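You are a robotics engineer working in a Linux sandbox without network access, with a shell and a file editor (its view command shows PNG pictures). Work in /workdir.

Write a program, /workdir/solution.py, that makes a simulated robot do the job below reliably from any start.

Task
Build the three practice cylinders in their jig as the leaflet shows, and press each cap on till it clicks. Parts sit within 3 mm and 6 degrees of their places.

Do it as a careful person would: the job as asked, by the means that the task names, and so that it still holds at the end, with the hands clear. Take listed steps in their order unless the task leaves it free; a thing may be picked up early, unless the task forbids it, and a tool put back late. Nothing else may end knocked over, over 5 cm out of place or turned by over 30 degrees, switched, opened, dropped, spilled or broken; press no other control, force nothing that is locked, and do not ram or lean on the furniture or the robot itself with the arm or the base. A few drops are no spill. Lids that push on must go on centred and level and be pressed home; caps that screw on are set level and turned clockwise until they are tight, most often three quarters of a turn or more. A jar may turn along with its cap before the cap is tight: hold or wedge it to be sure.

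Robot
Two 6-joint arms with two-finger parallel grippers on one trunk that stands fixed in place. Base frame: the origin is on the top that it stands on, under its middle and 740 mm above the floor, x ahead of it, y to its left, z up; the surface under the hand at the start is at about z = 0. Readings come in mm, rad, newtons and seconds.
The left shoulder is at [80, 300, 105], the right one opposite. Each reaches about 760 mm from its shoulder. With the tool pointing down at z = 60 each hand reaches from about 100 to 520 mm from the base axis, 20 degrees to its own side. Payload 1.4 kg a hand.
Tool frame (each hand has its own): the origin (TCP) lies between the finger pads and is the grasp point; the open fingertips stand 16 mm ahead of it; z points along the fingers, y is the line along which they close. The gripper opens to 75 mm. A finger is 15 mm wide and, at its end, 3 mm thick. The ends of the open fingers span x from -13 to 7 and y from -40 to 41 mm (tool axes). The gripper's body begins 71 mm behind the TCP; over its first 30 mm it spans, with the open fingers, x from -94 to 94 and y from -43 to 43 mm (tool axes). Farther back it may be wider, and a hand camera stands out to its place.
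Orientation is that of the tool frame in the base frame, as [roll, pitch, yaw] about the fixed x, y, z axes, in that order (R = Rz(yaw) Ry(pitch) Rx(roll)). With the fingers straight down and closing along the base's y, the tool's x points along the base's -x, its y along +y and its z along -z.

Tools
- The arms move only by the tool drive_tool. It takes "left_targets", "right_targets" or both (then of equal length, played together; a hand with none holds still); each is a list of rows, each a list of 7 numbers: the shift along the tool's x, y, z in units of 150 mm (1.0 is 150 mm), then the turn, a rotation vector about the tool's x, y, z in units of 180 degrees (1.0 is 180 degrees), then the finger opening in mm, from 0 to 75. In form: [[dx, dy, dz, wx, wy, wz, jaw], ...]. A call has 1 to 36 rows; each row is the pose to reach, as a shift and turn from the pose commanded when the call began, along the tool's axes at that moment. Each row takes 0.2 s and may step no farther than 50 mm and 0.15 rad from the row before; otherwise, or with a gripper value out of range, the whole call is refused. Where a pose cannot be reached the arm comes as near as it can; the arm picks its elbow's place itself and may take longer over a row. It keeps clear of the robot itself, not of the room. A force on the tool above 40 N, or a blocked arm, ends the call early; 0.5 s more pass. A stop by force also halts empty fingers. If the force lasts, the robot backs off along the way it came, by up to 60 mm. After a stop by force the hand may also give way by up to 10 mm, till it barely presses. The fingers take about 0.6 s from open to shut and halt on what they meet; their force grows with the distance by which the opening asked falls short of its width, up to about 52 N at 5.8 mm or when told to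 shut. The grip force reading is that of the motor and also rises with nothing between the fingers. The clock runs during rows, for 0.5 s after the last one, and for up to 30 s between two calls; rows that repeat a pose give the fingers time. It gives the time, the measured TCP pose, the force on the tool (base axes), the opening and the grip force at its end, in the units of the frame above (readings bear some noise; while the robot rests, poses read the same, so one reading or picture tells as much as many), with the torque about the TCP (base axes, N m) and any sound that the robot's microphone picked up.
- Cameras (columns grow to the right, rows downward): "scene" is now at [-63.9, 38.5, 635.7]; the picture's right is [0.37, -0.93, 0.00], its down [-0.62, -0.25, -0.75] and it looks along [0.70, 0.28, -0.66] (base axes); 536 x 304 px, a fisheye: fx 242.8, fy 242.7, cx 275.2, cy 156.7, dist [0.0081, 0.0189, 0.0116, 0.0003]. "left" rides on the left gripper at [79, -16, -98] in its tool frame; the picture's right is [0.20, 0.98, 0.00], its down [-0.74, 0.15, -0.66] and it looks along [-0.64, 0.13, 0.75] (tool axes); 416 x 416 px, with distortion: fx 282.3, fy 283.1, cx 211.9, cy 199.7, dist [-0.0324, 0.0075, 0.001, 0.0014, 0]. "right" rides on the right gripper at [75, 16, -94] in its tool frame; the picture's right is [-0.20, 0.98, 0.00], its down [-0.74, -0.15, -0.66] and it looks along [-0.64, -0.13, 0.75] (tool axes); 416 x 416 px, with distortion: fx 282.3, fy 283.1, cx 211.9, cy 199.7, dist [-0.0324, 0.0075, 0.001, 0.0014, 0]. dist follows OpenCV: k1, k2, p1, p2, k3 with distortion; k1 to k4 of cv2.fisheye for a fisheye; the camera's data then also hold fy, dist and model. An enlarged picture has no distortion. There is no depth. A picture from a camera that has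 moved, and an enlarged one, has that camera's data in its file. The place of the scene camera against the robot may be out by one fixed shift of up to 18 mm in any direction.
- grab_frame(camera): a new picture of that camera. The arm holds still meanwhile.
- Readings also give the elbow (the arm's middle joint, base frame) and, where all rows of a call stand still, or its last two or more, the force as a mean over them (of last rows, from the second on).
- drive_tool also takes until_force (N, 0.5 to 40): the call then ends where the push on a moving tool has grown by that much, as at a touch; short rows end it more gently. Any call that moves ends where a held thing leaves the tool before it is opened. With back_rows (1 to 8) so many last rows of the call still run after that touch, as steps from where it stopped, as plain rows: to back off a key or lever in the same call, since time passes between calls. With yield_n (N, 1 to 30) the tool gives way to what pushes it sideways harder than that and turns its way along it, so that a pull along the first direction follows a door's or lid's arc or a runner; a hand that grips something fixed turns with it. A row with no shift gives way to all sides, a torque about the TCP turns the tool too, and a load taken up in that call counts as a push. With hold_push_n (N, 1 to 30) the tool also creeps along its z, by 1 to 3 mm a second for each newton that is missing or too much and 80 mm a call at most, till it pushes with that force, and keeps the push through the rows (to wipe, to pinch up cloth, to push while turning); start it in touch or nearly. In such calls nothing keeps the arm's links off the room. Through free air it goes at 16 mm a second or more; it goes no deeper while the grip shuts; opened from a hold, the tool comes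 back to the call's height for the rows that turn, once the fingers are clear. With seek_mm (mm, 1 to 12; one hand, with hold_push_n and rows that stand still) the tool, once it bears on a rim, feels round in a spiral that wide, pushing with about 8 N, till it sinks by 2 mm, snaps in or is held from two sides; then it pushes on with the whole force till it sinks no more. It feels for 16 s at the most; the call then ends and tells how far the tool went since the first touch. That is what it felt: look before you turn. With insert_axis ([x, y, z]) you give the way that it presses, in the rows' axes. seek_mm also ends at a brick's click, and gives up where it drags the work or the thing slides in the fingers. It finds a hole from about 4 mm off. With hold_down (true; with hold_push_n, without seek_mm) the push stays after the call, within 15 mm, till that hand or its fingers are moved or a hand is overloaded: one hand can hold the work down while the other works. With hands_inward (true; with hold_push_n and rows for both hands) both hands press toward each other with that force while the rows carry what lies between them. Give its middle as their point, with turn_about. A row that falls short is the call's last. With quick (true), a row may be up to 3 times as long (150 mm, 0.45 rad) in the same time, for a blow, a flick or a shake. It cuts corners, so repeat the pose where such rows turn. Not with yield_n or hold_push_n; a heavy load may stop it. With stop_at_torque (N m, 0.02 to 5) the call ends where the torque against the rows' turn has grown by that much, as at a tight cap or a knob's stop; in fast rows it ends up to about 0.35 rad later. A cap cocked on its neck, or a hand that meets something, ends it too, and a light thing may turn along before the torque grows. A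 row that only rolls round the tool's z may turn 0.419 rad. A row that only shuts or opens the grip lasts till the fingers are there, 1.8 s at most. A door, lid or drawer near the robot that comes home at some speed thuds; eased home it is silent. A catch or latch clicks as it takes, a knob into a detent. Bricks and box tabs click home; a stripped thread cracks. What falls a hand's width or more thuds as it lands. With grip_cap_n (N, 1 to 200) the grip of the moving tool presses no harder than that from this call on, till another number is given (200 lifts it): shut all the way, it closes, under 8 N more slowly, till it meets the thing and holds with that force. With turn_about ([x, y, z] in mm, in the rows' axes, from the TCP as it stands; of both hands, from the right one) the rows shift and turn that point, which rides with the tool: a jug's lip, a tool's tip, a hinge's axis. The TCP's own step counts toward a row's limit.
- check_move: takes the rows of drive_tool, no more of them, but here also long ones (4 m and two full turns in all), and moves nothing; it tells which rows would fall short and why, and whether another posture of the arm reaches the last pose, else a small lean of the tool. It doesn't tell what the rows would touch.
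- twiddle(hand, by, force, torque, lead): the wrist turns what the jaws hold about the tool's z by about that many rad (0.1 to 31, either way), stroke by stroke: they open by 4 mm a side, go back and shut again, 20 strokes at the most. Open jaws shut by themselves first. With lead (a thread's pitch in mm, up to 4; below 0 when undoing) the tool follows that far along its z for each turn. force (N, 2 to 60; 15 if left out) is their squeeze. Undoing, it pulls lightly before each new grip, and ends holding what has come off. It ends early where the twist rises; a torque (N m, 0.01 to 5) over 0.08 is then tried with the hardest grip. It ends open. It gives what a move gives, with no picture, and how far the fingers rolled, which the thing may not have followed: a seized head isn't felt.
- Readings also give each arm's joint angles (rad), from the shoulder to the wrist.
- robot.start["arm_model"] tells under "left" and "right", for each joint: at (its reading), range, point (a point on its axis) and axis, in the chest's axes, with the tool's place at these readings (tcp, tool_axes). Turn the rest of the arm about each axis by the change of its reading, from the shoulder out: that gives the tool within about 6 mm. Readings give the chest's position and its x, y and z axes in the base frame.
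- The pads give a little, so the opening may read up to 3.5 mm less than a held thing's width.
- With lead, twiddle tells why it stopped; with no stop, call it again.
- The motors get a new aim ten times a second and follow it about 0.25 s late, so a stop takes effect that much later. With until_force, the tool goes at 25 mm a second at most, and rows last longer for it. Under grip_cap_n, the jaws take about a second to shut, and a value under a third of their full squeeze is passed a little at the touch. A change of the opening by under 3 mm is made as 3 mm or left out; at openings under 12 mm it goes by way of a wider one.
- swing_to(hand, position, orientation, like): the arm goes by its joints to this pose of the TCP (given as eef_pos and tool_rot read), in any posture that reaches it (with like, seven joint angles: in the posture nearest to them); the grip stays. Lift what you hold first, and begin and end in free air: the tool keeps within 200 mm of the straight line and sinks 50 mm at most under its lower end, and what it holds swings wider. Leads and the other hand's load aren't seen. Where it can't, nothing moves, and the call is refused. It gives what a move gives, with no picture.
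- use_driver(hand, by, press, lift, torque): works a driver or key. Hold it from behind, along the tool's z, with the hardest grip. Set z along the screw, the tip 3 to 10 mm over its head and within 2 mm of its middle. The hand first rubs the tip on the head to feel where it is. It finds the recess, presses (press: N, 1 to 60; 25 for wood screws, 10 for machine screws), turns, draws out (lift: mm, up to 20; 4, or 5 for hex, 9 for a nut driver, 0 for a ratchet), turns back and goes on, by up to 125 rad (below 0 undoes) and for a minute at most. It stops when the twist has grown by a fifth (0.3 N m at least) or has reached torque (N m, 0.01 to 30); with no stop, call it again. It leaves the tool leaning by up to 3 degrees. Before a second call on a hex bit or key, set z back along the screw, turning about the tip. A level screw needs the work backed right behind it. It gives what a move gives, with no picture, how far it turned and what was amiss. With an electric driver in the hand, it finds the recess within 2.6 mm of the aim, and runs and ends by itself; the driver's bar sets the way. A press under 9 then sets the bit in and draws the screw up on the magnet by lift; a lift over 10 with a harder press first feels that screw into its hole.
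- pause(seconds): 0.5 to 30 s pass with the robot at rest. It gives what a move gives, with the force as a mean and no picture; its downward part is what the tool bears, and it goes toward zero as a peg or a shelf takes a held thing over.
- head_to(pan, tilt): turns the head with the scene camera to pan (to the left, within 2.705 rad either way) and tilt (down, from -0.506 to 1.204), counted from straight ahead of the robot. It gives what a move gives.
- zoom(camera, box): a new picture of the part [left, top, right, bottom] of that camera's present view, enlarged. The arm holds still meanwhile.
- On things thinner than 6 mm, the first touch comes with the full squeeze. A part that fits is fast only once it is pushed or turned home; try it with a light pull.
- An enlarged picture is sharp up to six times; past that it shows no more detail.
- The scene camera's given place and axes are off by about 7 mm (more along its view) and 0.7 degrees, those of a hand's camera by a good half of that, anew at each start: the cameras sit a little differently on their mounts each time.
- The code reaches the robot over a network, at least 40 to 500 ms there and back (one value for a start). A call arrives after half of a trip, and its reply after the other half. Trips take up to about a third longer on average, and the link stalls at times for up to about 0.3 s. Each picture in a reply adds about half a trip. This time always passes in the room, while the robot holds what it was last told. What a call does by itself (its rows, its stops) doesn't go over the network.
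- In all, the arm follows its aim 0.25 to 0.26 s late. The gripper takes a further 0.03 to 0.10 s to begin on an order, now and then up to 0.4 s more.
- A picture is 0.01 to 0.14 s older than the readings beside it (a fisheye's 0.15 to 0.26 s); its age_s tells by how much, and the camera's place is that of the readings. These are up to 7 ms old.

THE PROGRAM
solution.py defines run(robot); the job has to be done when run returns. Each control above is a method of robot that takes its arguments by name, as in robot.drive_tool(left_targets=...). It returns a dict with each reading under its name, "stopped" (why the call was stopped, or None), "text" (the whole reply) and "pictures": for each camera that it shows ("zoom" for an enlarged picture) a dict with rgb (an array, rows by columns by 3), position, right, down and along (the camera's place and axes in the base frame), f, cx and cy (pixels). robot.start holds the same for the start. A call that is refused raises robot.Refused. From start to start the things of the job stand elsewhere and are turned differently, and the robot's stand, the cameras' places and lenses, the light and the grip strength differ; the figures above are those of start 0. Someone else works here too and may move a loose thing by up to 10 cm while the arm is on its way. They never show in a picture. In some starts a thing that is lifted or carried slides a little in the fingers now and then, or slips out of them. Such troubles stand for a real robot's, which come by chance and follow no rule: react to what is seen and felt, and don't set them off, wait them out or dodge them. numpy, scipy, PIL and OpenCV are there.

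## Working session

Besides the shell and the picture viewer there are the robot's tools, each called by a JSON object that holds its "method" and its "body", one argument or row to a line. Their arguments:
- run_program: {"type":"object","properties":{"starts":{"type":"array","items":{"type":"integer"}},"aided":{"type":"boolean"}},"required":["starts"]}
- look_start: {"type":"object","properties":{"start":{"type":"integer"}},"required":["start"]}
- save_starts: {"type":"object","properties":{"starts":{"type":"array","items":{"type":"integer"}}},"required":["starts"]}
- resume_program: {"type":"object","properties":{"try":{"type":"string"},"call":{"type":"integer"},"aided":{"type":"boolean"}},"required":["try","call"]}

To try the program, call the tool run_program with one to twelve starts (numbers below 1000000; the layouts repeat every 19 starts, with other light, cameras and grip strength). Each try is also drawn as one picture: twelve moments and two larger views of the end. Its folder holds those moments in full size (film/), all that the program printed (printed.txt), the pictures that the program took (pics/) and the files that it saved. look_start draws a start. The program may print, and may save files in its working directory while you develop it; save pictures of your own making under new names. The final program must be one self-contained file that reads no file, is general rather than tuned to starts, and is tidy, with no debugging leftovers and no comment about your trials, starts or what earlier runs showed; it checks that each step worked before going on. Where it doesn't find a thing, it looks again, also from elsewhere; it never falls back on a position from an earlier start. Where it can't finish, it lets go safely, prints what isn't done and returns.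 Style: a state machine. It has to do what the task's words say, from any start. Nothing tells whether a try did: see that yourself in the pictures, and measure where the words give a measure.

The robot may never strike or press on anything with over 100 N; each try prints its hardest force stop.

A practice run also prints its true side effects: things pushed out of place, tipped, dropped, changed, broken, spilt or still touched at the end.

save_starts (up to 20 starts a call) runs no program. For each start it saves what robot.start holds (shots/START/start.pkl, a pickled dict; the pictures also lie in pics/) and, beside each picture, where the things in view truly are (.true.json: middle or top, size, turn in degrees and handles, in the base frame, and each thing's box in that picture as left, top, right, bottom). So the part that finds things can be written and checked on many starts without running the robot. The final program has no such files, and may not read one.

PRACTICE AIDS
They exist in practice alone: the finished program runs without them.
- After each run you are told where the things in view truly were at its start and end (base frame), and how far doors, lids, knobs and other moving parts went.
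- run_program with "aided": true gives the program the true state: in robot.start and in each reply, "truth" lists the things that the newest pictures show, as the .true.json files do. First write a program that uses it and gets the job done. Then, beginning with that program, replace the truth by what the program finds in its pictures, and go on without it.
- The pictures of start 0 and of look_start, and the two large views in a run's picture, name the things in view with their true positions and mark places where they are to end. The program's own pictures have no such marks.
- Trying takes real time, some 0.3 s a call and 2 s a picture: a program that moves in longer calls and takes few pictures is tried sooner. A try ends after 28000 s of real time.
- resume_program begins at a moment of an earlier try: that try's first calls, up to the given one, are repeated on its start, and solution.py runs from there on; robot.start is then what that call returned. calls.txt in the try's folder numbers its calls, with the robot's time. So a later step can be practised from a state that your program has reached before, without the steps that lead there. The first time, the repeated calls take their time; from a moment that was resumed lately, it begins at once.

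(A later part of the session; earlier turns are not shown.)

```bash
cd /workdir && cat src/25_find* src/30_arm*
```

```text
# ---------------------------------------------------------------- finding things on the bench

BENCH = np.array([(60.0, -520.0), (650.0, 480.0)])


@dataclass(eq=False)
class Part:
    """A loose part. merit: how sure the sighting is; doubts: how often it was not borne out;
    handled: the part has been in the fingers, and so it may lie anyhow."""
    shape: Round
    T: np.ndarray
    merit: float = 1.0
    doubts: int = 0
    handled: bool = False

    @property
    def place(self):
        return self.T[:3, 3]

    @property
    def middle(self):
        return self.shape.middle(self.T)

    @property
    def toppled(self):
        return bool(tilt_of(self.T) > 45 * DEG)

    def distance(self, other):
        return norm((self.middle - other.middle)[:2])

    def is_near(self, other, reach):
        """Whether the other is of the same kind and within reach of this one."""
        return other.shape is self.shape and self.distance(other) < reach


def outside(area, point):
    return norm(point[:2] - np.clip(point[:2], *area))


def colour_of(view, shape, T):
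    """The name of the colour that the view shows where the shape stands."""
    points = np.vstack([ring((inner + outer) / 2, z0 + share * (z1 - z0), 1.5)[:, :3]
                        for inner, outer, z0, z1 in shape.solids for share in (0.25, 0.75)])
    at, shown = view.cells(view.project(carry(T, points)))
    if shown.sum() < 10:
        return None
    red, green, blue = np.median(view.rgb[at][shown], axis=0) / view.white()
    if red > 1.9 * green:
        return "red"
    if blue > 1.8 * red:
        return "blue"
    if blue < 0.72 * red and green > 0.7 * red:
        return "brass"
    if 0.85 * red < blue < 1.35 * red:
        return "black" if green < 0.46 else "silver"
    return None


def has_colour(view, shape, T):
    """Whether the colour there fits the shape. One that lies may mirror the yellow tape."""
    colour = colour_of(view, shape, T)
    return colour == shape.colour or colour in (None, "brass") and tilt_of(T) > 45 * DEG


def scan(view, shape, rest=np.eye(4), area=BENCH):
    """The poses within area in which the shape may be, if it rests as it does at rest."""
    patch, pad, (width, height) = 2 * int(0.05 * view.f), 130, view.size
    shown = np.pad(view.covered == 0, pad)
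    maps = np.pad(view.response(2), ((0, 0), (pad, pad), (pad, pad))) * shown
    scores = np.zeros((height // 2, width // 2), np.float32)
    for row in range(0, height - 1, patch):
        for column in range(0, width - 1, patch):
            block = scores[row // 2:(row + patch) // 2, column // 2:(column + patch) // 2]
            middle = np.array([column, row]) + block.shape[::-1]
            foot = view.on_plane(middle, 0)
            if outside(area, foot) > 60 or view.pixel_size(foot) > 1.2:
                continue
            points, normals = view.outline(shape, shift(*foot) @ rest, False)
            offsets = np.clip(np.rint(view.project(points) - middle).astype(int), -pad, pad)
            total, count = np.zeros_like(block), np.zeros_like(block)
            for (left, top), k in zip(offsets + (column + pad, row + pad), view.bins(normals)):
                window = np.s_[top:top + 2 * block.shape[0]:2, left:left + 2 * block.shape[1]:2]
                total += maps[k][window]
                count += shown[window]
            block[:] = total / 255 / (0.7 * count + 0.3 * len(points))
    rows, columns = np.nonzero((scores > 0.42) & (scores == cv2.dilate(scores, np.ones((7, 7)))))
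    places = view.on_plane(2 * np.column_stack([columns, rows]), 0)
    return [shift(*place) @ rest for place in places if not outside(area, place)]


def stands_free(view, shape, T, fixed):
    """Whether a sighting is of a thing on the table, rather than of the jig or what is in it."""
    (_, jig), eye, middle = fixed[0], view.camera[:3, 3], [shape.middle(T)]
    return JIG.gaps(carry(inv(jig), [T[:3, 3]]))[0] > 0 and not any(
        other.hides(carry(inv(S), middle), carry(inv(S), eye), 4)[0] for other, S in fixed[1:])


def weigh(view, shape, T):
    """The part that may be near T, with the merit of that sighting."""
    score, guess = search(view, shape, T, 4, step=1)[0]
    seen = fit([view], shape, guess, (1.6, 1.4, 1.2), 4, DEG + tilt_of(T) * UP / 15)
    share = view.share(shape, seen.T)
    merit = score * seen.support * share if seen.support > 0.55 and share > 0.5 else 0
    return Part(shape, shift(*(seen.T - T)[:2, 3]) @ T, merit)


def surest(sightings):
    """The surest sighting at each place, the surest of all first."""
    parts = []
    for part in sorted(sightings, key=lambda part: -part.merit):
        if part.merit and all(part.distance(other) > 0.8 * (part.shape.radius + other.shape.radius)
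                              for other in parts):
            parts.append(part)
    return parts


def find_parts(views, fixed):
    """The parts that stand on the table."""
    sightings = []
    for view in views:
        for shapes in (HOUSINGS, [CAP], [SMALL_PISTON], [LARGE_PISTON], [SPRING]):
            kinds, outline = {shape.colour: shape for shape in shapes}, shapes[-1]
            for T in scan(view, outline):
                shape = kinds.get(colour_of(view, outline, T))
                if shape and stands_free(view, shape, T, fixed):
                    sightings.append(weigh(view, shape, T))
        view.forget()
    return surest(sightings)


def find_fallen(view, shape, near):
    """What may be a part that has fallen near that point, onto the table or the jig."""
    area = near[:2] + np.array([[-110], [110]])
    return surest(weigh(view, shape, T) for z, rest in product((0, JIG.TOP), shape.rests())
                  for T in scan(view, shape, shift(z=z) @ rest, area) if has_colour(view, shape, T))


def find_again(view, part, fixed):
    """Where a hand's view shows a part that was seen before, or None."""
    shape = part.shape
    guesses = search(view, shape, part.T, 60 if part.handled else 27, (-3, 3), count=4)
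    fits = [fit([view], shape, guess, (2.5, 2, 1.5, 1.2), 4, 3 * DEG)
            for score, guess in guesses if score > max(0.33, 0.8 * guesses[0][0])]
    fits = [seen for seen in fits if seen.support > 0.42 and has_colour(view, shape, seen.T)
            and (part.handled or stands_free(view, shape, seen.T, fixed))]
    best = max(fits, default=None,
               key=lambda seen: seen.support - 0.01 * norm((seen.T - part.T)[:2, 3]))
    return best and best.T


def find_jig(views):
    """The jig, wherever it is in these views of the bench."""
    guesses = [guess for view, y in product(views, np.arange(-240, 241, 120))
               if view.cells(view.project(np.array([330.0, y, 0])))[1]
               for guess in search(view, JIG, shift(330, y), 120, step=8,
                                   yaws=np.arange(-15, 16, 5) * DEG)]
    guesses.sort(key=lambda guess: -guess[0])
    swing = np.array([0.3, 0.3, 5]) * DEG
    return max((fit(views, JIG, T, (10, 8, 6, 4, 3, 2, 1.5, 1.2), 20, swing)
                for _, T in guesses[:4]), key=lambda found: found.support)


class Clutter:
    """Whatever a view shows on the table besides tape and the known things. One view does not
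    tell how high it stands, so it counts for less the higher a point passes it."""

    def __init__(self, view, things):
        dx, dy, plain = view.slopes(1.2)
        sharp = norm(np.hypot(dx, dy), axis=2) > max(6 * plain, 0.04 * norm(view.white()))
        ignored = cv2.dilate(view.yellow().astype(np.uint8) | view.covered, np.ones((9, 9)))
        pixels = np.argwhere(sharp & (ignored == 0))
        for (shape, T), z in product(things, range(0, 45, 6)):
            pixels = pixels[shape.gaps(carry(inv(T), view.on_plane(pixels[:, ::-1], z))) > 4.5]
        free = np.ones_like(view.covered)
        free[tuple(pixels.T)] = 0
        self.view, self.room = view, np.minimum(cv2.distanceTransform(free, cv2.DIST_L2, 3), 99)

    def gaps(self, points):
        at, _ = self.view.cells(self.view.project(points))
        return 1.5 + self.room[at] * abs(self.view.depth(points)) / self.view.f + points[:, 2] / 8


def locate_spring(view, T, radius, swing, others):
    """The same for a spring, whose turns look alike: its wire has to cover all that is brass."""
    scale = min(view.pixel_size(T[:3, 3]) / 0.3, 1.0)
    gains = cv2.resize(np.where(view.yellow(), 1.0, view.covered - 1.0).astype(np.float32), None,
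                       fx=scale, fy=scale, interpolation=cv2.INTER_AREA)
    gains = np.pad(gains, 100)
    eye = view.camera[:3, 3]

    def match(S, reach):
        """The most brass that the wire covers within reach of S, and the pose where it does."""
        core, size = carry(S, COIL.core), view.pixel_size(S[:3, 3]) / scale
        for other, place in others:
            core = core[~other.hides(carry(inv(place), core), carry(inv(place), eye), 0)]
        pixels = np.rint((view.project(core) + 0.5) * scale + 99.5).astype(int)
        border, reach = round(COIL.WIRE / size - 0.25), round(reach / size)
        if not len(core):
            return 0, S
        low, high = pixels.min(0) - border, pixels.max(0) + border + 1
        if (low < reach).any() or (high + reach > gains.shape[::-1]).any():
            return 0, S
        wire = np.zeros((high - low)[::-1], np.float32)
        wire[tuple((pixels - low).T[::-1])] = 1
        wire = cv2.dilate(wire, cv2.getStructuringElement(cv2.MORPH_ELLIPSE, (2 * border + 1,) * 2))
        window = gains[low[1] - reach:high[1] + reach, low[0] - reach:high[0] + reach]
        _, best, _, at = cv2.minMaxLoc(cv2.matchTemplate(window, wire, cv2.TM_CCORR))
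        return best, shift(*view.camera[:3, :2] @ (np.array(at) - reach) * size) @ S

    middle = carry(T, 6 * UP)
    sight = (middle - eye) / norm(middle - eye)
    across = np.cross(sight, T[:3, 2]) / norm(np.cross(sight, T[:3, 2]))
    starts = [match(pose(turn(tilt * swing * across) @ T[:3, :3] @ turn(phase * UP),
                         middle + depth * radius * sight) @ shift(z=-6), radius)
              for depth, tilt, phase in product((-0.7, -0.35, 0, 0.35, 0.7), range(-2, 3),
                                                np.arange(0, 360, 45) * DEG)]
    starts.sort(key=lambda start: -start[0])
    fits = [fit([view], COIL, S, (0.5, 0.4, 0.3, 0.3), 4, np.array([swing, swing, 20 * DEG]),
                others) for _, S in starts[:10]]
    return max(fits, key=lambda found: match(found.T, 0.3)[0]
               * (1 + closeness(view, COIL, found.T, others)))


def locate(view, shape, T, radius, swing, others=()):
    """The exact pose of a part that a close view shows within radius of T."""
    if shape is SPRING:
        return locate_spring(view, T, radius, swing, others)
    guesses = [search(view, shape, T, radius, [share * radius], others=others, step=0.75)[0][1]
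               for share in (-0.7, -0.35, 0, 0.35, 0.7)]
    fits = [fit([view], shape, guess, (1.5, 1.2, 1, 0.7, 0.5, 0.4), 5, swing, others)
            for guess in guesses + [T]]
    return max(fits, key=lambda found: closeness(view, shape, found.T, others)
               - 0.15 * norm((found.T - T)[:3, 3]) / radius)


def make_out(view, part, others):
    """A part that may lie anyhow, as a close view shows it near where it is thought to be."""
    shape, floor = part.shape, part.shape.span(part.T)[0]
    guesses = [search(view, shape, shift(*(part.middle - shape.middle(rest))[:2], floor) @ rest,
                      12, (-8, 0, 8), others=others)[0] for rest in shape.rests()]
    guesses = guesses[:1] + sorted(guesses[1:], key=lambda guess: -guess[0])[:3]
    fits = [locate(view, shape, T, 4, 10 * DEG, others) for _, T in guesses]
    merits = [closeness(view, COIL if shape is SPRING else shape, seen.T, others) * seen.support
              * view.share(shape, seen.T, others) * has_colour(view, shape, seen.T)
              for seen in fits]
    seen = fits[np.argmax(merits)]
    T = aimed(np.eye(4), seen.T[:3, 2] if tilt_of(seen.T) > 10 * DEG else UP, seen.T[:3, 3])
    on_jig = JIG.gaps(carry(inv(others[0][1]), [shape.middle(T) * (1, 1, 0)]))[0] < 8
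    return Part(shape, T if on_jig else shift(z=-shape.span(T)[0]) @ T, max(merits))


def is_at(view, shape, T, others):
    """Whether a close view shows the part at T. Of a spring in its bore, only brass shows."""
    if shape is SPRING:
        top = np.vstack([ring(COIL.RADIUS, z, 1.0)[:, :3] for z in (9, 11)])
        at, shown = view.cells(view.project(carry(T, top)))
        spread = 1 + 2 * int(1 / view.pixel_size(T[:3, 3]))
        brass = cv2.dilate(view.yellow().astype(np.uint8), np.ones((spread, spread)))
        return (brass[at] * shown).mean() > 0.2
    seen = locate(view, shape, T, 2, 3 * DEG, others)
    return seen.support > 0.7 and norm((seen.T - T)[:3, 3]) < 5 and tilt_of(seen.T) < 5 * DEG


# ---------------------------------------------------------------- the arms

TRAVEL_Z = 85.0     # at this height of the TCP the fingers pass over everything on the bench


class Trouble(Exception):
    """A step did not work out."""


class Linkage:
    """An arm's geometry, for telling where it can reach and where its links then are."""

    def __init__(self, model, chest):
        at, limits = np.array(model["at"]), np.array(model["range"])
        base, shoulder, _, elbow, wrist, side_joint, roll_joint = np.array(model["point"]) + chest
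        roll_axis = np.array(model["axis"][6])
        knuckle = roll_joint + roll_axis * ((side_joint - roll_joint) @ roll_axis)
        self.axis = base * (1, 1, 0)
        self.shoulder = np.array([norm((shoulder - base)[:2]), shoulder[2]])
        self.upper, self.fore = norm(elbow - shoulder), norm(wrist - elbow)
        self.link = norm(knuckle - wrist)
        self.knuckle = np.array(model["tool_axes"]) @ (knuckle - model["tcp"] - chest)
        slopes = [np.arctan2(norm(v[:2]), v[2]) for v in (elbow - shoulder, wrist - elbow)]
        self.zero = np.array([slopes[0] - at[1], slopes[1] - slopes[0] - at[3],
                              at[1] + at[3] - slopes[1], -limits[5].mean(), 0.0])
        self.limits = limits[[1, 3, 4, 5, 6]]

    def bearing(self, point):
        return np.arctan2(*(point - self.axis)[1::-1])

    def posture(self, T):
        """The least angle left to a joint's end (below 0 out of reach), and the places of
        shoulder, elbow, wrist and knuckle."""
        knuckle = carry(T, self.knuckle)
        plane = turn(self.bearing(knuckle) * UP)
        R = plane.T @ T[:3, :3]
        pitch = np.arctan2(R[0, 2], R[2, 2]) % (2 * np.pi)
        swing, roll = np.arcsin(np.clip(R[1, 2], -1, 1)), np.arctan2(R[1, 0], R[1, 1])
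        end = np.array([norm((knuckle - self.axis)[:2]), knuckle[2]])
        wrist = end - self.link * np.array([np.sin(pitch), np.cos(pitch)])
        span = wrist - self.shoulder
        cosine = (span @ span - self.upper ** 2 - self.fore ** 2) / (2 * self.upper * self.fore)
        bend = np.arccos(np.clip(cosine, -1, 1))
        slope = np.arctan2(*span) - np.arctan2(self.fore * np.sin(bend),
                                               self.upper + self.fore * np.cos(bend))
        joints = np.array([slope, bend, pitch - slope - bend, swing, roll]) - self.zero
        room = min((joints - self.limits[:, 0]).min(), (self.limits[:, 1] - joints).min(),
                   0.92 - cosine)
        elbow = self.shoulder + self.upper * np.array([np.sin(slope), np.cos(slope)])
        flat = np.array([self.shoulder, elbow, wrist, end])
        return room, self.axis + np.insert(flat, 1, 0, axis=1) @ plane.T


class Arm:
    """One arm with its camera. T is the best guess of the tool's true pose: the readings, put
    right by the error that the camera last measured against a thing on the bench."""

    def __init__(self, robot, side):
        self.robot, self.side = robot, side
        start = robot.start
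        self.linkage = Linkage(start["arm_model"][side], np.array(start["chest position"]))
        self.lens = start["pictures"][side]
        self.jaw, self.parked, self.clicked = 75.0, False, False
        self.tilt, self.offset = np.eye(3), np.zeros(3)
        self.take(start)
        self.mount = inv(self.reading) @ camera_pose(self.lens)

    def take(self, reply):
        rotation = Rotation.from_euler("xyz", reply[f"{self.side}_tool_rot"]).as_matrix()
        self.reading = pose(rotation, reply[f"{self.side}_eef_pos"])
        self.force = np.array(reply[f"{self.side}_wrist_force"])
        self.width = reply[f"{self.side}_grip_width"]
        self.reply = reply
        self.clicked |= bool(re.search(r"heard.*(snap|click)", reply["text"]))

    def plane(self, T):
        return turn(self.linkage.bearing(carry(T, self.linkage.knuckle)) * UP)

    @property
    def T(self):
        plane = self.plane(self.reading)
        return pose(plane @ self.tilt @ plane.T @ self.reading[:3, :3],
                    self.reading[:3, 3] - self.offset)

    def as_read(self, T):
        """What the readings will be with the tool truly at T."""
        plane = self.plane(T)
        return pose(plane @ self.tilt.T @ plane.T @ T[:3, :3], T[:3, 3] + self.offset)

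    def register(self, seen, known, trust=1.0):
        """Learns the readings' error from a thing that is seen at one pose and is at another."""
        relative, plane = inv(self.T) @ seen, self.plane(self.reading)
        correction = turn(trust * turn_of(known[:3, :3] @ seen[:3, :3].T))
        self.tilt = plane.T @ correction @ plane @ self.tilt
        self.offset += (self.T @ relative)[:3, 3] - known[:3, 3]

    def rows(self, poses):
        back = inv(self.reading)
        steps = [back @ self.as_read(T) for T in poses]
        return {f"{self.side}_targets": [
            [*map(float, S[:3, 3] / 150), *map(float, turn_of(S[:3, :3]) / np.pi), self.jaw]
            for S in steps]}

    def drive(self, poses, jaw=None, **guards):
        """Moves through the poses, one row each; tells whether it got to the last one."""
        self.jaw = self.jaw if jaw is None else float(np.clip(jaw, 0, 75))
        self.parked = False
        self.take(self.robot.drive_tool(**self.rows(poses), **guards))
        return not self.reply["stopped"]

    def route(self, start, goal, stride):
        """Poses from start to goal, on an arc round the arm's base, eased at both ends. High over
        the bench the fingers swing outward on the way if the wrist needs that."""
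        def polar(T):
            bearing = self.linkage.bearing(T[:3, 3])
            rest = turn(-heading(T) * UP) @ T[:3, :3]
            radius = norm((T[:3, 3] - self.linkage.axis)[:2])
            return np.array([radius, bearing, T[2, 3], wrap(heading(T) - bearing)]), rest

        (a, rest), (b, goal_rest) = polar(start), polar(goal)
        d, swing = b - a, turn_of(goal_rest @ rest.T)
        length = norm([d[0], d[1] * max(a[0], b[0]), d[2]])
        angle = abs(d[1] + d[3]) + norm(swing)

        def poses(bulge):
            count = int(np.ceil(max(length / stride, (angle + 3 * bulge) / 0.11, 1e-3)))
            shares = np.arange(1, count + 1) / count
            for share in 0.5 * shares + 0.25 * (1 - np.cos(np.pi * shares)):
                radius, bearing, z, yaw = a + share * d
                outward = turn([0, -bulge * np.sin(np.pi * share), 0])
                yield pose(turn(bearing * UP), self.linkage.axis) @ pose(
                    outward @ turn(yaw * UP) @ turn(share * swing) @ rest, (radius, 0, z))

        for bulge in np.array([0, 10, 20, 30] if min(a[2], b[2]) > 70 else []) * DEG:
            if all(self.linkage.posture(self.as_read(T))[0] > 0 for T in poses(bulge)):
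                return list(poses(bulge))
        return list(poses(0))

    def move(self, *goals, jaw=None, stride=35.0):
        """Moves through free air to each of the goals in turn."""
        poses = [self.T]
        for goal in goals:
            poses += self.route(poses[-1], goal, stride)
        for first in range(1, len(poses), 30):
            lead = self.route(self.T, poses[first], stride)[:-1] if first > 1 else []
            if not self.drive(lead + poses[first:first + 30], jaw):
                raise Trouble(f"the {self.side} arm stopped: {self.reply['stopped']}")
        if norm(self.T[:3, 3] - goals[-1][:3, 3]) > 20:
            raise Trouble(f"the {self.side} arm fell short")

    def first_blocked(self, *goals):
        """The number of the first of these goals that the robot would stop short of, or None."""
        legs = [self.route(start, goal, 35.0)[::-5][::-1]
                for start, goal in zip((self.T,) + goals, goals)]
        text = self.robot.check_move(**self.rows(sum(legs, [])[:36]))["text"]
        short = re.search(r"short: rows? (\d+)", text)
        return short and int(np.searchsorted(np.cumsum([len(leg) for leg in legs]), int(short[1])))

    def lower(self, goal, stride, force):
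        """Goes straight to goal, unless it meets a push of that force; tells whether it did."""
        start = self.T
        way, swing = goal[:3, 3] - start[:3, 3], turn_of(goal[:3, :3] @ start[:3, :3].T)
        count = int(np.clip(np.ceil(norm(way) / stride), 1 + norm(swing) / 0.1, 35))
        return self.drive([pose(turn(share * swing) @ start[:3, :3], start[:3, 3] + share * way)
                           for share in np.arange(1, count + 1) / count], until_force=force)

    def raised(self, z):
        """The present pose, lifted so that the TCP is at least at this height."""
        return shift(z=max(z - self.T[2, 3], 0)) @ self.T

    def grip(self, opening):
        self.drive([self.T], opening)

    def park(self):
        """Goes up and aside, out of the way of the other arm and of the scene camera."""
        if not self.parked:
            side = np.sign(self.linkage.axis[1])
            rest = pose(tool_rotation(side * 15 * DEG, 50 * DEG), (280, side * 360, 330))
            self.move(self.raised(TRAVEL_Z), rest)
            self.parked = True

    def look(self, points=None):
        """A picture from the hand's camera: enlarged to hold these points, or the whole view."""
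        height, width = self.lens["rgb"].shape[:2]
        box = [0, 0, width, height]
        if points is not None:
            local = carry(inv(self.T @ self.mount), points)
            pixels = local[:, :2] / np.maximum(local[:, 2:], 20) * self.lens["f"]
            pixels += self.lens["cx"], self.lens["cy"]
            low, high = pixels.min(0), pixels.max(0)
            half = np.clip((high - low).max() / 2, 36, min(height, width) / 2)
            middle = np.clip((low + high) / 2, half, np.array([width, height]) - half)
            box = np.r_[middle - half, middle + half]
        reply = self.robot.zoom(camera=self.side, box=[int(round(v)) for v in box])
        view = View(reply["pictures"]["zoom"], self.T @ self.mount)
        margin = int(1.2 / view.pixel_size(self.T[:3, 3]) + 2)
        view.cover([carry(self.T, hull) for hull in Fingers(self.width).hulls()], margin)
        return view

    def calibrate(self):
        """Finds where the camera truly sits on the gripper, from the open fingers' outline."""
        fingers, upright = Fingers(self.width), pose(np.diag([1.0, -1.0, -1.0]))
        view = self.look(carry(self.T, [(x, y, z) for y in (-62, 62)
                                        for x, z in ((20, 25), (-15, -30))]))
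        view.camera = upright @ self.mount
        view.covered[:] = 0
        _, guess = search(view, fingers, upright, 21, heights=np.arange(-15, 16, 3))[0]
        found = fit([view], fingers, guess, (2, 1.5, 1, 0.7, 0.5, 0.5), 10,
                    np.array([0.4, 0.01, 0.6]) * DEG)
        if found.support < 0.55:
            return False
        self.mount = inv(found.T) @ upright @ self.mount
        return True
```

```bash
cd /workdir && cat src/40_plan*; sed -n 1,300p src/50_job.py
```

```text
# ---------------------------------------------------------------- choosing how to hold a part

CLEAR_Z = 62.0          # nothing that belongs to the job stands higher than this
BENCH_DEPTH = 560.0     # leaflets may stand beyond this x
PICK_MARGIN, PUT_MARGIN = 18.0, 8.0     # how much wider than a part the fingers open
PRESS_OPENING = 22.0    # the fingertips then bear on a cap and clear the rod
RELAY_COST = 7.0        # a way that costs more is weighed against one by a spot on the table
RIGHTING_SLANT = 21 * DEG   # let go at no more than this, a part settles upright
LEANS = np.array([-40, -30, -20, -10, 0, 5, 10, 15, 20, 25, 30, 35, 40, 50]) * DEG
TOPPLED_LEANS = np.r_[-90:-39:10, 50:141:10] * DEG
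SKEWS = np.array([0, -18, 18, -36, 36]) * DEG


@dataclass
class Stance:
    """How the hand stands at a part, in the part's frame. back draws the fingertips back from its
    middle; skew turns them against one that lies, which swings round as they close."""
    yaw: float
    lean: float
    back: float = 0.0
    skew: float = 0.0
    cost: float = 0.0

    def at(self, part):
        """The tool's pose that holds the part; round one that lies, the fingers reach well down."""
        R = tool_rotation(self.yaw, self.lean)
        position = -R @ (0.5 + 4 * np.sin(self.lean) - self.back, 0, 14)
        position[2] = part.shape.grip_z - (Fingers.TIP @ R[2]).min()
        T = part.T @ pose(R, position)
        if part.toppled:
            grip = carry(part.T, part.shape.grip_z * UP)
            T = pose(turn(self.skew * UP), grip) @ shift(*-grip) @ T
            tips = part.shape.span(part.T)[0] + max(part.shape.radius - 10, 1.5)
            T[2, 3] += tips - carry(T, Fingers.TIP)[:, 2].min()
        return T

    def touching(self, point):
        """The tool's pose that has the fingertips' lowest edge on both sides of this point."""
        R = tool_rotation(self.yaw, self.lean)
        return pose(R, point - R @ (0.4 + 5.6 * np.tanh(self.lean / 0.1), 0, 16))


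@cache
def hand_points(opening):
    """Points over the fingers, the gripper's body and the camera, in the tool's frame."""
    fingers = Fingers(opening)
    tip, knee, root = (np.array(c, float) for c in (fingers.TIP, fingers.KNEE, fingers.ROOT))
    levels = [tip + s * (knee - tip) for s in (0, 0.25, 0.5, 0.75)]
    levels += [knee + s * (root - knee) for s in (0, 0.2, 0.4, 0.6, 0.8, 1)]
    finger = np.vstack([c[:2] + s * (c[2:] - c[:2]) for c in levels for s in np.linspace(0, 1, 5)])
    body = [(x, y, z) for x in (-94, -50, 15) for y in (-43, 0, 43) for z in (-71, -101)]
    camera = [(x, y, z) for x, z in ((68, -82), (96, -88), (96, -120)) for y in (-36, 0, 36)]
    return np.vstack([*fingers.both(finger), body, camera])


def robot_gap(arm, T, links):
    """How far the hand stays from its own upper arm, the two bases and the head's pole."""
    balls = np.array([(85, 20 * np.sign(arm.mount[1, 3]), -143, 25), (-2, 37, -18, 19),
                      (-2, -37, -18, 19), (-10, 47, -64, 26), (-10, -47, -64, 26)])
    centres, base = carry(T, balls[:, :3]), arm.linkage.axis
    other_base = base * (1, -1, 1)
    gaps = [norm(links[2:, :2], axis=1).min() - 90]
    for start, end, radius in ((links[0], links[1], 40), (base, base + 140 * UP, 45),
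                               (other_base, other_base + 140 * UP, 80), (0 * UP, 700 * UP, 35)):
        along = np.clip((centres - start) @ (end - start) / norm(end - start) ** 2, 0, 1)
        gaps += list(norm(centres - start - np.outer(along, end - start), axis=1)
                     - balls[:, 3] - radius)
    return min(gaps)


class Site:
    """A part that an arm may work on, with the things around it."""

    def __init__(self, arm, part, margin, things):
        self.arm, self.part, shape = arm, part, part.shape
        self.hand = hand_points(shape.grip_width + margin)
        self.marks = carry(part.T, ring(shape.radius, shape.height / 2, 6)[:, :3])
        self.near = [(other, inv(T)) for other, T in things + [(shape, part.T)] * part.toppled
                     if not isinstance(other, Round) or norm((T - part.T)[:2, 3]) < 160]

    def cost(self, stance):
        """What speaks against this stance, and how near the hand then comes to a thing."""
        arm, T = self.arm, stance.at(self.part)
        points, lifted = carry(T, self.hand), shift(z=CLEAR_Z - self.part.place[2]) @ T
        room, links = arm.linkage.posture(arm.as_read(T))
        if room < 0.04 or points[:, 2].min() < 0.5:
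            return np.inf, np.inf
        room = min(room, arm.linkage.posture(arm.as_read(lifted))[0])
        own = robot_gap(arm, arm.as_read(T), links)
        if room < 0.04 or own < -2:
            return np.inf, np.inf
        gap = min([other.gaps(carry(back, points)).min() for other, back in self.near]
                  + [points[-27:, 2].min() - 15])
        if gap < 1.0:
            return np.inf, gap
        eye, hidden = carry(shift(z=15) @ T, arm.mount[:3, 3]), np.zeros(len(self.marks), bool)
        for other, back in self.near:
            if isinstance(other, Round):
                hidden |= other.hides(carry(back, self.marks), carry(back, eye), 1.0)
        return (30 * max(0.16 - room, 0) + 0.02 * max(28 - own, 0) ** 2
                + 0.15 * max(9 - gap, 0) ** 2 + 0.06 * max(points[:, 0].max() - BENCH_DEPTH, 0)
                + 8 * hidden.mean() + 0.3 * stance.back + 20 * stance.skew ** 2), gap

    def stances(self, lean, facing, favourite, weight):
        """The possible stances with this lean, the best first. Their headings go round in steps
        from facing, and weight tells how much the favourite heading is preferred."""
        part, found = self.part, []
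        for yaw, skew in product(range(0, 360, 180 if part.toppled else 15),
                                 SKEWS if part.toppled and part.handled else [0]):
            for back in (0.0, 3.0):
                stance = Stance(favourite + wrap(facing + yaw * DEG - favourite), lean, back, skew)
                cost, gap = self.cost(stance)
                stance.cost = cost + weight * (stance.yaw - favourite) ** 2
                found += [stance] if np.isfinite(cost) else []
                if gap > 4 or part.place[2] > 2:
                    break
        return sorted(found, key=lambda stance: stance.cost)


def table_ways(arm, part, things, facing):
    """For each lean, the stances for taking a part from the table or leaving it there. One that
    was not made out before is seen from another side."""
    site = Site(arm, part, PICK_MARGIN, things)
    if part.toppled:
        facing = np.arctan2(-part.T[2, 1], -part.T[2, 0])
        return [site.stances(lean, facing, facing, 0) for lean in TOPPLED_LEANS]
    favourite = arm.linkage.bearing(part.place) + 0.7 * part.doubts
    return [site.stances(lean, facing, favourite, 0.5) for lean in LEANS]


def jig_ways(arm, part, things, facing):
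    """The same for putting it into the jig, whose labels are best seen when facing it."""
    site = Site(arm, part, PUT_MARGIN, things)
    return [site.stances(lean, facing, facing, 2.0) for lean in LEANS if -DEG < lean < 28 * DEG]


@dataclass
class Grasp:
    """One way for an arm to take a part from one place to another: by the first of these stances
    at either end."""
    arm: Arm = None
    picks: list = ()
    puts: list = ()

    @property
    def pick(self):
        return self.picks[0]

    @property
    def put(self):
        return self.puts[0]

    @property
    def slant(self):
        """How far the part is from upright when it is let go."""
        return abs(self.pick.lean - self.put.lean)

    @property
    def cost(self):
        if not (self.picks and self.puts):
            return np.inf
        return (self.pick.cost + self.put.cost + 30 * self.slant ** 2
                + 12 * min(abs(self.put.lean - 8 * DEG), 42 * DEG) ** 2)


def best_grasp(pick_ways, put_ways, slant=0.0):
    """The best arm and lean, from the ways that each arm has at the two places."""
    grasps = [Grasp(arm, picks, puts) for arm in pick_ways
              for picks, puts in product(pick_ways[arm], put_ways[arm]) if picks and puts]
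    return min((grasp for grasp in grasps if grasp.slant <= slant), key=lambda grasp: grasp.cost,
               default=Grasp())


# ---------------------------------------------------------------- the job

@dataclass(frozen=True)
class Step:
    """One part's way into the jig, by the heights of its foot over the table."""
    shape: Round
    slot: int
    rim: float      # where it meets what it goes into or over
    inside: float   # below this it is surely in
    low: float      # how far down the fingers take it
    seat: float     # where it ends

    def __str__(self):
        return f"{self.shape.name} of the {HOUSINGS[self.slot].colour} cylinder"

    def at(self, z):
        return shift(0, JIG.POCKETS[self.slot], z)


LEAFLET = (
    [Step(shape, slot, rim=12, inside=8.8, low=6, seat=6) for slot, shape in enumerate(HOUSINGS)],
    [Step(shape, slot, rim=27, inside=14, low=9, seat=9)
     for slot, shape in enumerate((SMALL_PISTON, LARGE_PISTON, LARGE_PISTON))],
    [Step(SPRING, slot, rim=47, inside=40, low=35, seat=15) for slot in range(3)],
    [Step(CAP, slot, rim=47, inside=36, low=32, seat=27.2) for slot in range(3)])


def around(shape, T, margin):
    """Points that a picture has to hold to show the part with that margin."""
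    reach = shape.radius + margin
    return carry(T, np.vstack([ring(reach, z, reach)[:, :3] for z in (0, shape.height)]))


def standing(shape, place):
    return Part(shape, shift(*place))


class Job:
    """The state machine. Each state is a method that returns the next state."""
    TRIES_PER_STEP = 10

    def __init__(self, robot):
        self.robot = robot
        self.arms = [Arm(robot, side) for side in ("left", "right")]
        self.done, self.tries = [], Counter()
        self.jig, self.camera_drop, self.surveys = None, 0.0, 0
        self.loose, self.missed, self.lookouts = [], [], []
        self.known_ways, self.attempts = {}, 0
        self.step = self.part = self.plan = self.spot = self.held = None

    def run(self):
        state = self.prepare
        while state:
            try:
                state = state()
            except (Trouble, self.robot.Refused) as trouble:
                print(f"Trouble in '{state.__name__}': {trouble}")
                state = self.recovery(state)
        for step in sum(LEAFLET, []):
            if step not in self.done:
                print(f"Not done: {step}")

    def recovery(self, failed):
        """The state that follows a trouble: the hand is freed, then comes a fresh look."""
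        self.tries[self.step] += 1
        if self.held is not None:
            if self.arm.width > 4:
                return self.let_go if failed in (self.put_aside, self.set_down) else self.put_aside
            self.lose_hold()
            if failed in (self.align, self.insert):
                return self.release
        if failed == self.finish:
            return None
        if self.tries[self.step] >= self.TRIES_PER_STEP + 2:
            return self.finish
        if self.part in self.loose and self.part.handled and failed not in (self.survey, self.seek):
            return self.seek
        if failed in (self.approach, self.grasp):
            self.missed.append(self.part)
        return self.survey

    # ------------------------------------------------------------ what is known

    @property
    def arm(self):
        return self.plan.arm

    def open_steps(self):
        """What is left of the first of the leaflet's steps that is not through."""
        dead = {step.slot for step in sum(LEAFLET, [])
                if self.tries[step] >= self.TRIES_PER_STEP and step not in self.done}
        left = ([step for step in steps if step not in self.done and step.slot not in dead]
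                for steps in LEAFLET)
        return next((steps for steps in left if steps), [])

    def stock(self, shape):
        """The surest sightings of loose parts of this shape, no more than there can be."""
        count = sum(step.shape is shape and step not in self.done for step in sum(LEAFLET, []))
        return [part for part in self.loose if part.shape is shape][:count]

    def fixed(self, without_slot=None):
        """The jig and what is built in it."""
        return [(JIG, self.jig)] + [(step.shape, self.jig @ step.at(step.seat))
                                    for step in self.done if step.slot != without_slot]

    def things(self, without=None, without_slot=None):
        """What the hand has to keep clear of."""
        shapes = {part.shape for part in self.loose}
        parts = [part for shape in shapes for part in self.stock(shape) if part is not without]
        return self.fixed(without_slot) + [(part.shape, part.T) for part in parts]

    def note(self, parts):
        """Adds the sightings that are new, unless they have come to nothing twice."""
        for part in parts:
            part.doubts = sum(part.is_near(other, 15) for other in self.missed)
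            if part.doubts < 2 and not any(part.is_near(other, 1.9 * part.shape.radius)
                                           for other in self.loose):
                self.loose.append(part)
        self.known_ways = {}
        self.loose.sort(key=lambda part: -part.handled - part.merit / (1 + part.doubts)
                        * (1 if part.place[0] < 535 else 0.75))

    def forget(self, part):
        self.loose, self.known_ways = [other for other in self.loose if other is not part], {}

    def free_spots(self):
        """Free places on the table between the arms."""
        grid = np.array(list(product(range(190, 471, 20), range(-220, 221, 20), [0.0])))
        room = np.min([shape.gaps(carry(inv(T), grid)) for shape, T in self.things(self.part)], 0)
        spots = []
        for k in np.argsort(0.1 * norm(grid - (300, 0, 0), axis=1) - np.minimum(room, 70)):
            if room[k] > 36 and all(norm(grid[k] - spot) > 70 for spot in spots):
                spots.append(grid[k])
        return spots[:14]

    def ways(self, find, part, things):
        """Each arm's ways to work on the part; they are kept till something changes."""
        key, facing = (part.shape, *part.T.flat), np.arctan2(self.jig[1, 0], self.jig[0, 0])
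        if key not in self.known_ways:
            self.known_ways[key] = {arm: find(arm, part, things, facing) for arm in self.arms}
        return self.known_ways[key]

    def make_room(self, arm):
        for idle in self.arms:
            if idle is not arm:
                idle.park()

    # ------------------------------------------------------------ looking round

    def prepare(self):
        for arm in self.arms:
            if not arm.calibrate():
                arm.park()
                arm.calibrate()
        return self.survey

    def bench_views(self):
        """Enlarged pictures of the whole bench from the scene camera."""
        self.robot.head_to(pan=(0.0, 0.12, -0.12)[self.surveys % 3], tilt=1.05)
        picture = self.robot.grab_frame(camera="scene")["pictures"]["scene"]
        rim = list(product(np.linspace(*BENCH[:, 0], 3), np.linspace(*BENCH[:, 1], 3), [0, 38]))
        local = carry(inv(camera_pose(picture)), rim)
        aside = norm(local[:, :2], axis=1, keepdims=True)
        pixels = local[:, :2] / aside * np.arctan2(aside, local[:, 2:]) * picture["f"]
        pixels = np.clip(pixels + (picture["cx"], picture["cy"]), 0, picture["rgb"].shape[1::-1])
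        overlap, low = 24, pixels.min(0)
        pitch = (pixels.max(0) - low - overlap) / (4, 2)
        views = []
        for tile in product(range(4), range(2)):
            box = np.r_[low + pitch * tile, low + pitch * tile + pitch + overlap]
            zoom = self.robot.zoom(camera="scene", box=[int(v) for v in box])["pictures"]["zoom"]
            views.append(View(zoom, shift(z=-self.camera_drop) @ camera_pose(zoom)))
        return views

    def survey(self):
        for arm in self.arms:
            arm.park()
        views, first = self.bench_views(), self.jig is None
        self.surveys += 1
        if first:
            found = find_jig(views)
            if found.support < 0.7:
                raise Trouble("the jig is not to be seen")
            self.jig = aimed(found.T, UP, found.T[:3, 3] * (1, 1, 0))
            self.camera_drop = found.T[2, 3]
            for view in views:
                view.camera = shift(z=-self.camera_drop) @ view.camera
        self.loose = [part for part in self.loose if part.handled]
        self.note(find_parts(views, self.fixed()))
        self.lookouts = [np.array([x, y, 0.0])
                         for x, y in product((180, 340, 500), range(-420, 421, 140))]
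        return self.take_bearings if first else self.choose

    def take_bearings(self):
        """Finds how the arms' readings lie against the scene camera, by a look at the jig."""
        arm = self.arms[0 if self.jig[1, 3] > 0 else 1]
        arm.move(Stance(0, 10 * DEG).at(standing(CAP, self.jig[:3, 3] + 75 * UP)))
        self.sight_jig(arm, radius=40)
        for other in self.arms:
            other.offset = arm.offset.copy()
        return self.choose

    def look_down(self, place):
        """Brings a hand's camera over this place on the table; gives its arm, if one gets there."""
        arms = sorted(self.arms, key=lambda arm: norm(place - arm.linkage.axis))
        for arm, lean in product(arms, np.array([10, 25, -5, 40, -20]) * DEG):
            R = tool_rotation(arm.linkage.bearing(place), lean)
            T = pose(R, place - R @ (arm.mount[:3, 3] + (-94, 0, 232)))
            room, links = arm.linkage.posture(T)
            if room > 0.08 and robot_gap(arm, T, links) > 20:
                self.make_room(arm)
                arm.move(arm.raised(TRAVEL_Z), T, jaw=75)
                return arm
        return None

    def sweep(self):
        """Looks for a missing part with a hand's camera, from one more place."""
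        if not self.lookouts:
            self.missed = []
            raise Trouble(f"no {self.step.shape.name} is to be found")
        near = self.jig[:3, 3] if self.part is None else self.part.place
        self.lookouts.sort(key=lambda place: -norm(place - near))
        arm = self.look_down(self.lookouts.pop())
        if arm:
            self.note([part for part in find_parts([arm.look()], self.fixed()) if part.merit > 0.3])
        return self.choose

    def seek(self):
        """Looks from close by for a part that has slipped from the fingers or has fallen over."""
        part, shape, others = self.part, self.part.shape, self.things(self.part)
        sightings, enough = [], 0.4
        for aside in ((0, 0), (-100, 0), (100, 0), (0, 120), (0, -120)):
            arm = self.look_down(np.r_[part.middle[:2] + aside, 0])
            if arm is None:
                continue
            if not any(aside) and norm((part.T - self.jig)[:2, 3]) < 130:
                with suppress(Trouble):
                    self.sight_jig(arm, radius=25)
            for guess in [part] + find_fallen(arm.look(), shape, part.middle)[:5]:
                seen = make_out(arm.look(around(shape, guess.T, 22)), guess, others)
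                if not any(seen.is_near(Part(*other), shape.radius + 8) for other in others):
                    sightings.append(seen)
            if any(seen.merit > enough for seen in sightings):
                break
            enough -= 0.05
        best = max(sightings, key=lambda seen: seen.merit, default=None)
        if best is None or best.merit < 0.25:
            self.forget(part)
            raise Trouble(f"the {shape.name} is lost")
        part.T, self.known_ways = best.T, {}
        return self.choose

    # ------------------------------------------------------------ planning

    def choose(self):
        """Settles which part goes where next, and by which arm."""
        steps = self.open_steps()
        if not steps:
            return self.finish
        shapes = {step.shape for step in steps}
        parts = [part for shape in shapes for part in self.stock(shape)]
        if not parts:
            self.step = steps[0]
            return self.sweep
        picks = {part: self.ways(table_ways, part, self.things(part)) for part in parts}
        puts = {step: self.ways(jig_ways, standing(step.shape, self.in_slot(step.low, step)),
                                self.things(None, step.slot)) for step in steps}
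        grasps = {(step, part): best_grasp(picks[part], puts[step])
                  for step, part in product(steps, parts) if step.shape is part.shape}

        def cost(pair):
            return min(grasps[pair].cost, RELAY_COST + 5) if pair in grasps else 100

        pairs = min((list(zip(steps, order))
                     for order in permutations(parts + [None] * len(steps), len(steps))),
                    key=lambda pairs: sum(map(cost, pairs)))
        self.step, self.part = min(pairs, key=cost)
        self.plan, self.spot = grasps[self.step, self.part], None
        if self.plan.cost > RELAY_COST:
            self.plan_relay(picks[self.part], puts[self.step])
        if not np.isfinite(self.plan.cost):
            raise Trouble(f"no way to take the {self.part.shape.name}")
        return self.rehearse

    def plan_relay(self, pick_ways, put_ways):
        """Takes the way over a free spot on the table if that is the better one. A toppled part
        is stood up there, or first laid down there the way round that the wrist needs."""
        shape, things, least = self.part.shape, self.things(self.part), self.plan.cost - 2
        slant = RIGHTING_SLANT * self.part.toppled
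        for place in self.free_spots():
            upright = self.ways(table_ways, standing(shape, place), things)
            last = best_grasp(upright, put_ways).cost
            rests = shape.rests()[::3 if self.part.toppled else 99] if last < RELAY_COST else []
            for spot in (Part(shape, shift(*place) @ rest) for rest in rests):
                ways = self.ways(table_ways, spot, things)
                first = best_grasp(pick_ways, ways, 0 if spot.toppled else slant)
                between = best_grasp(ways, upright, slant).cost if spot.toppled else 0
                if first.cost + between + last < least:
                    least, self.plan, self.spot = first.cost + between + last, first, spot
```

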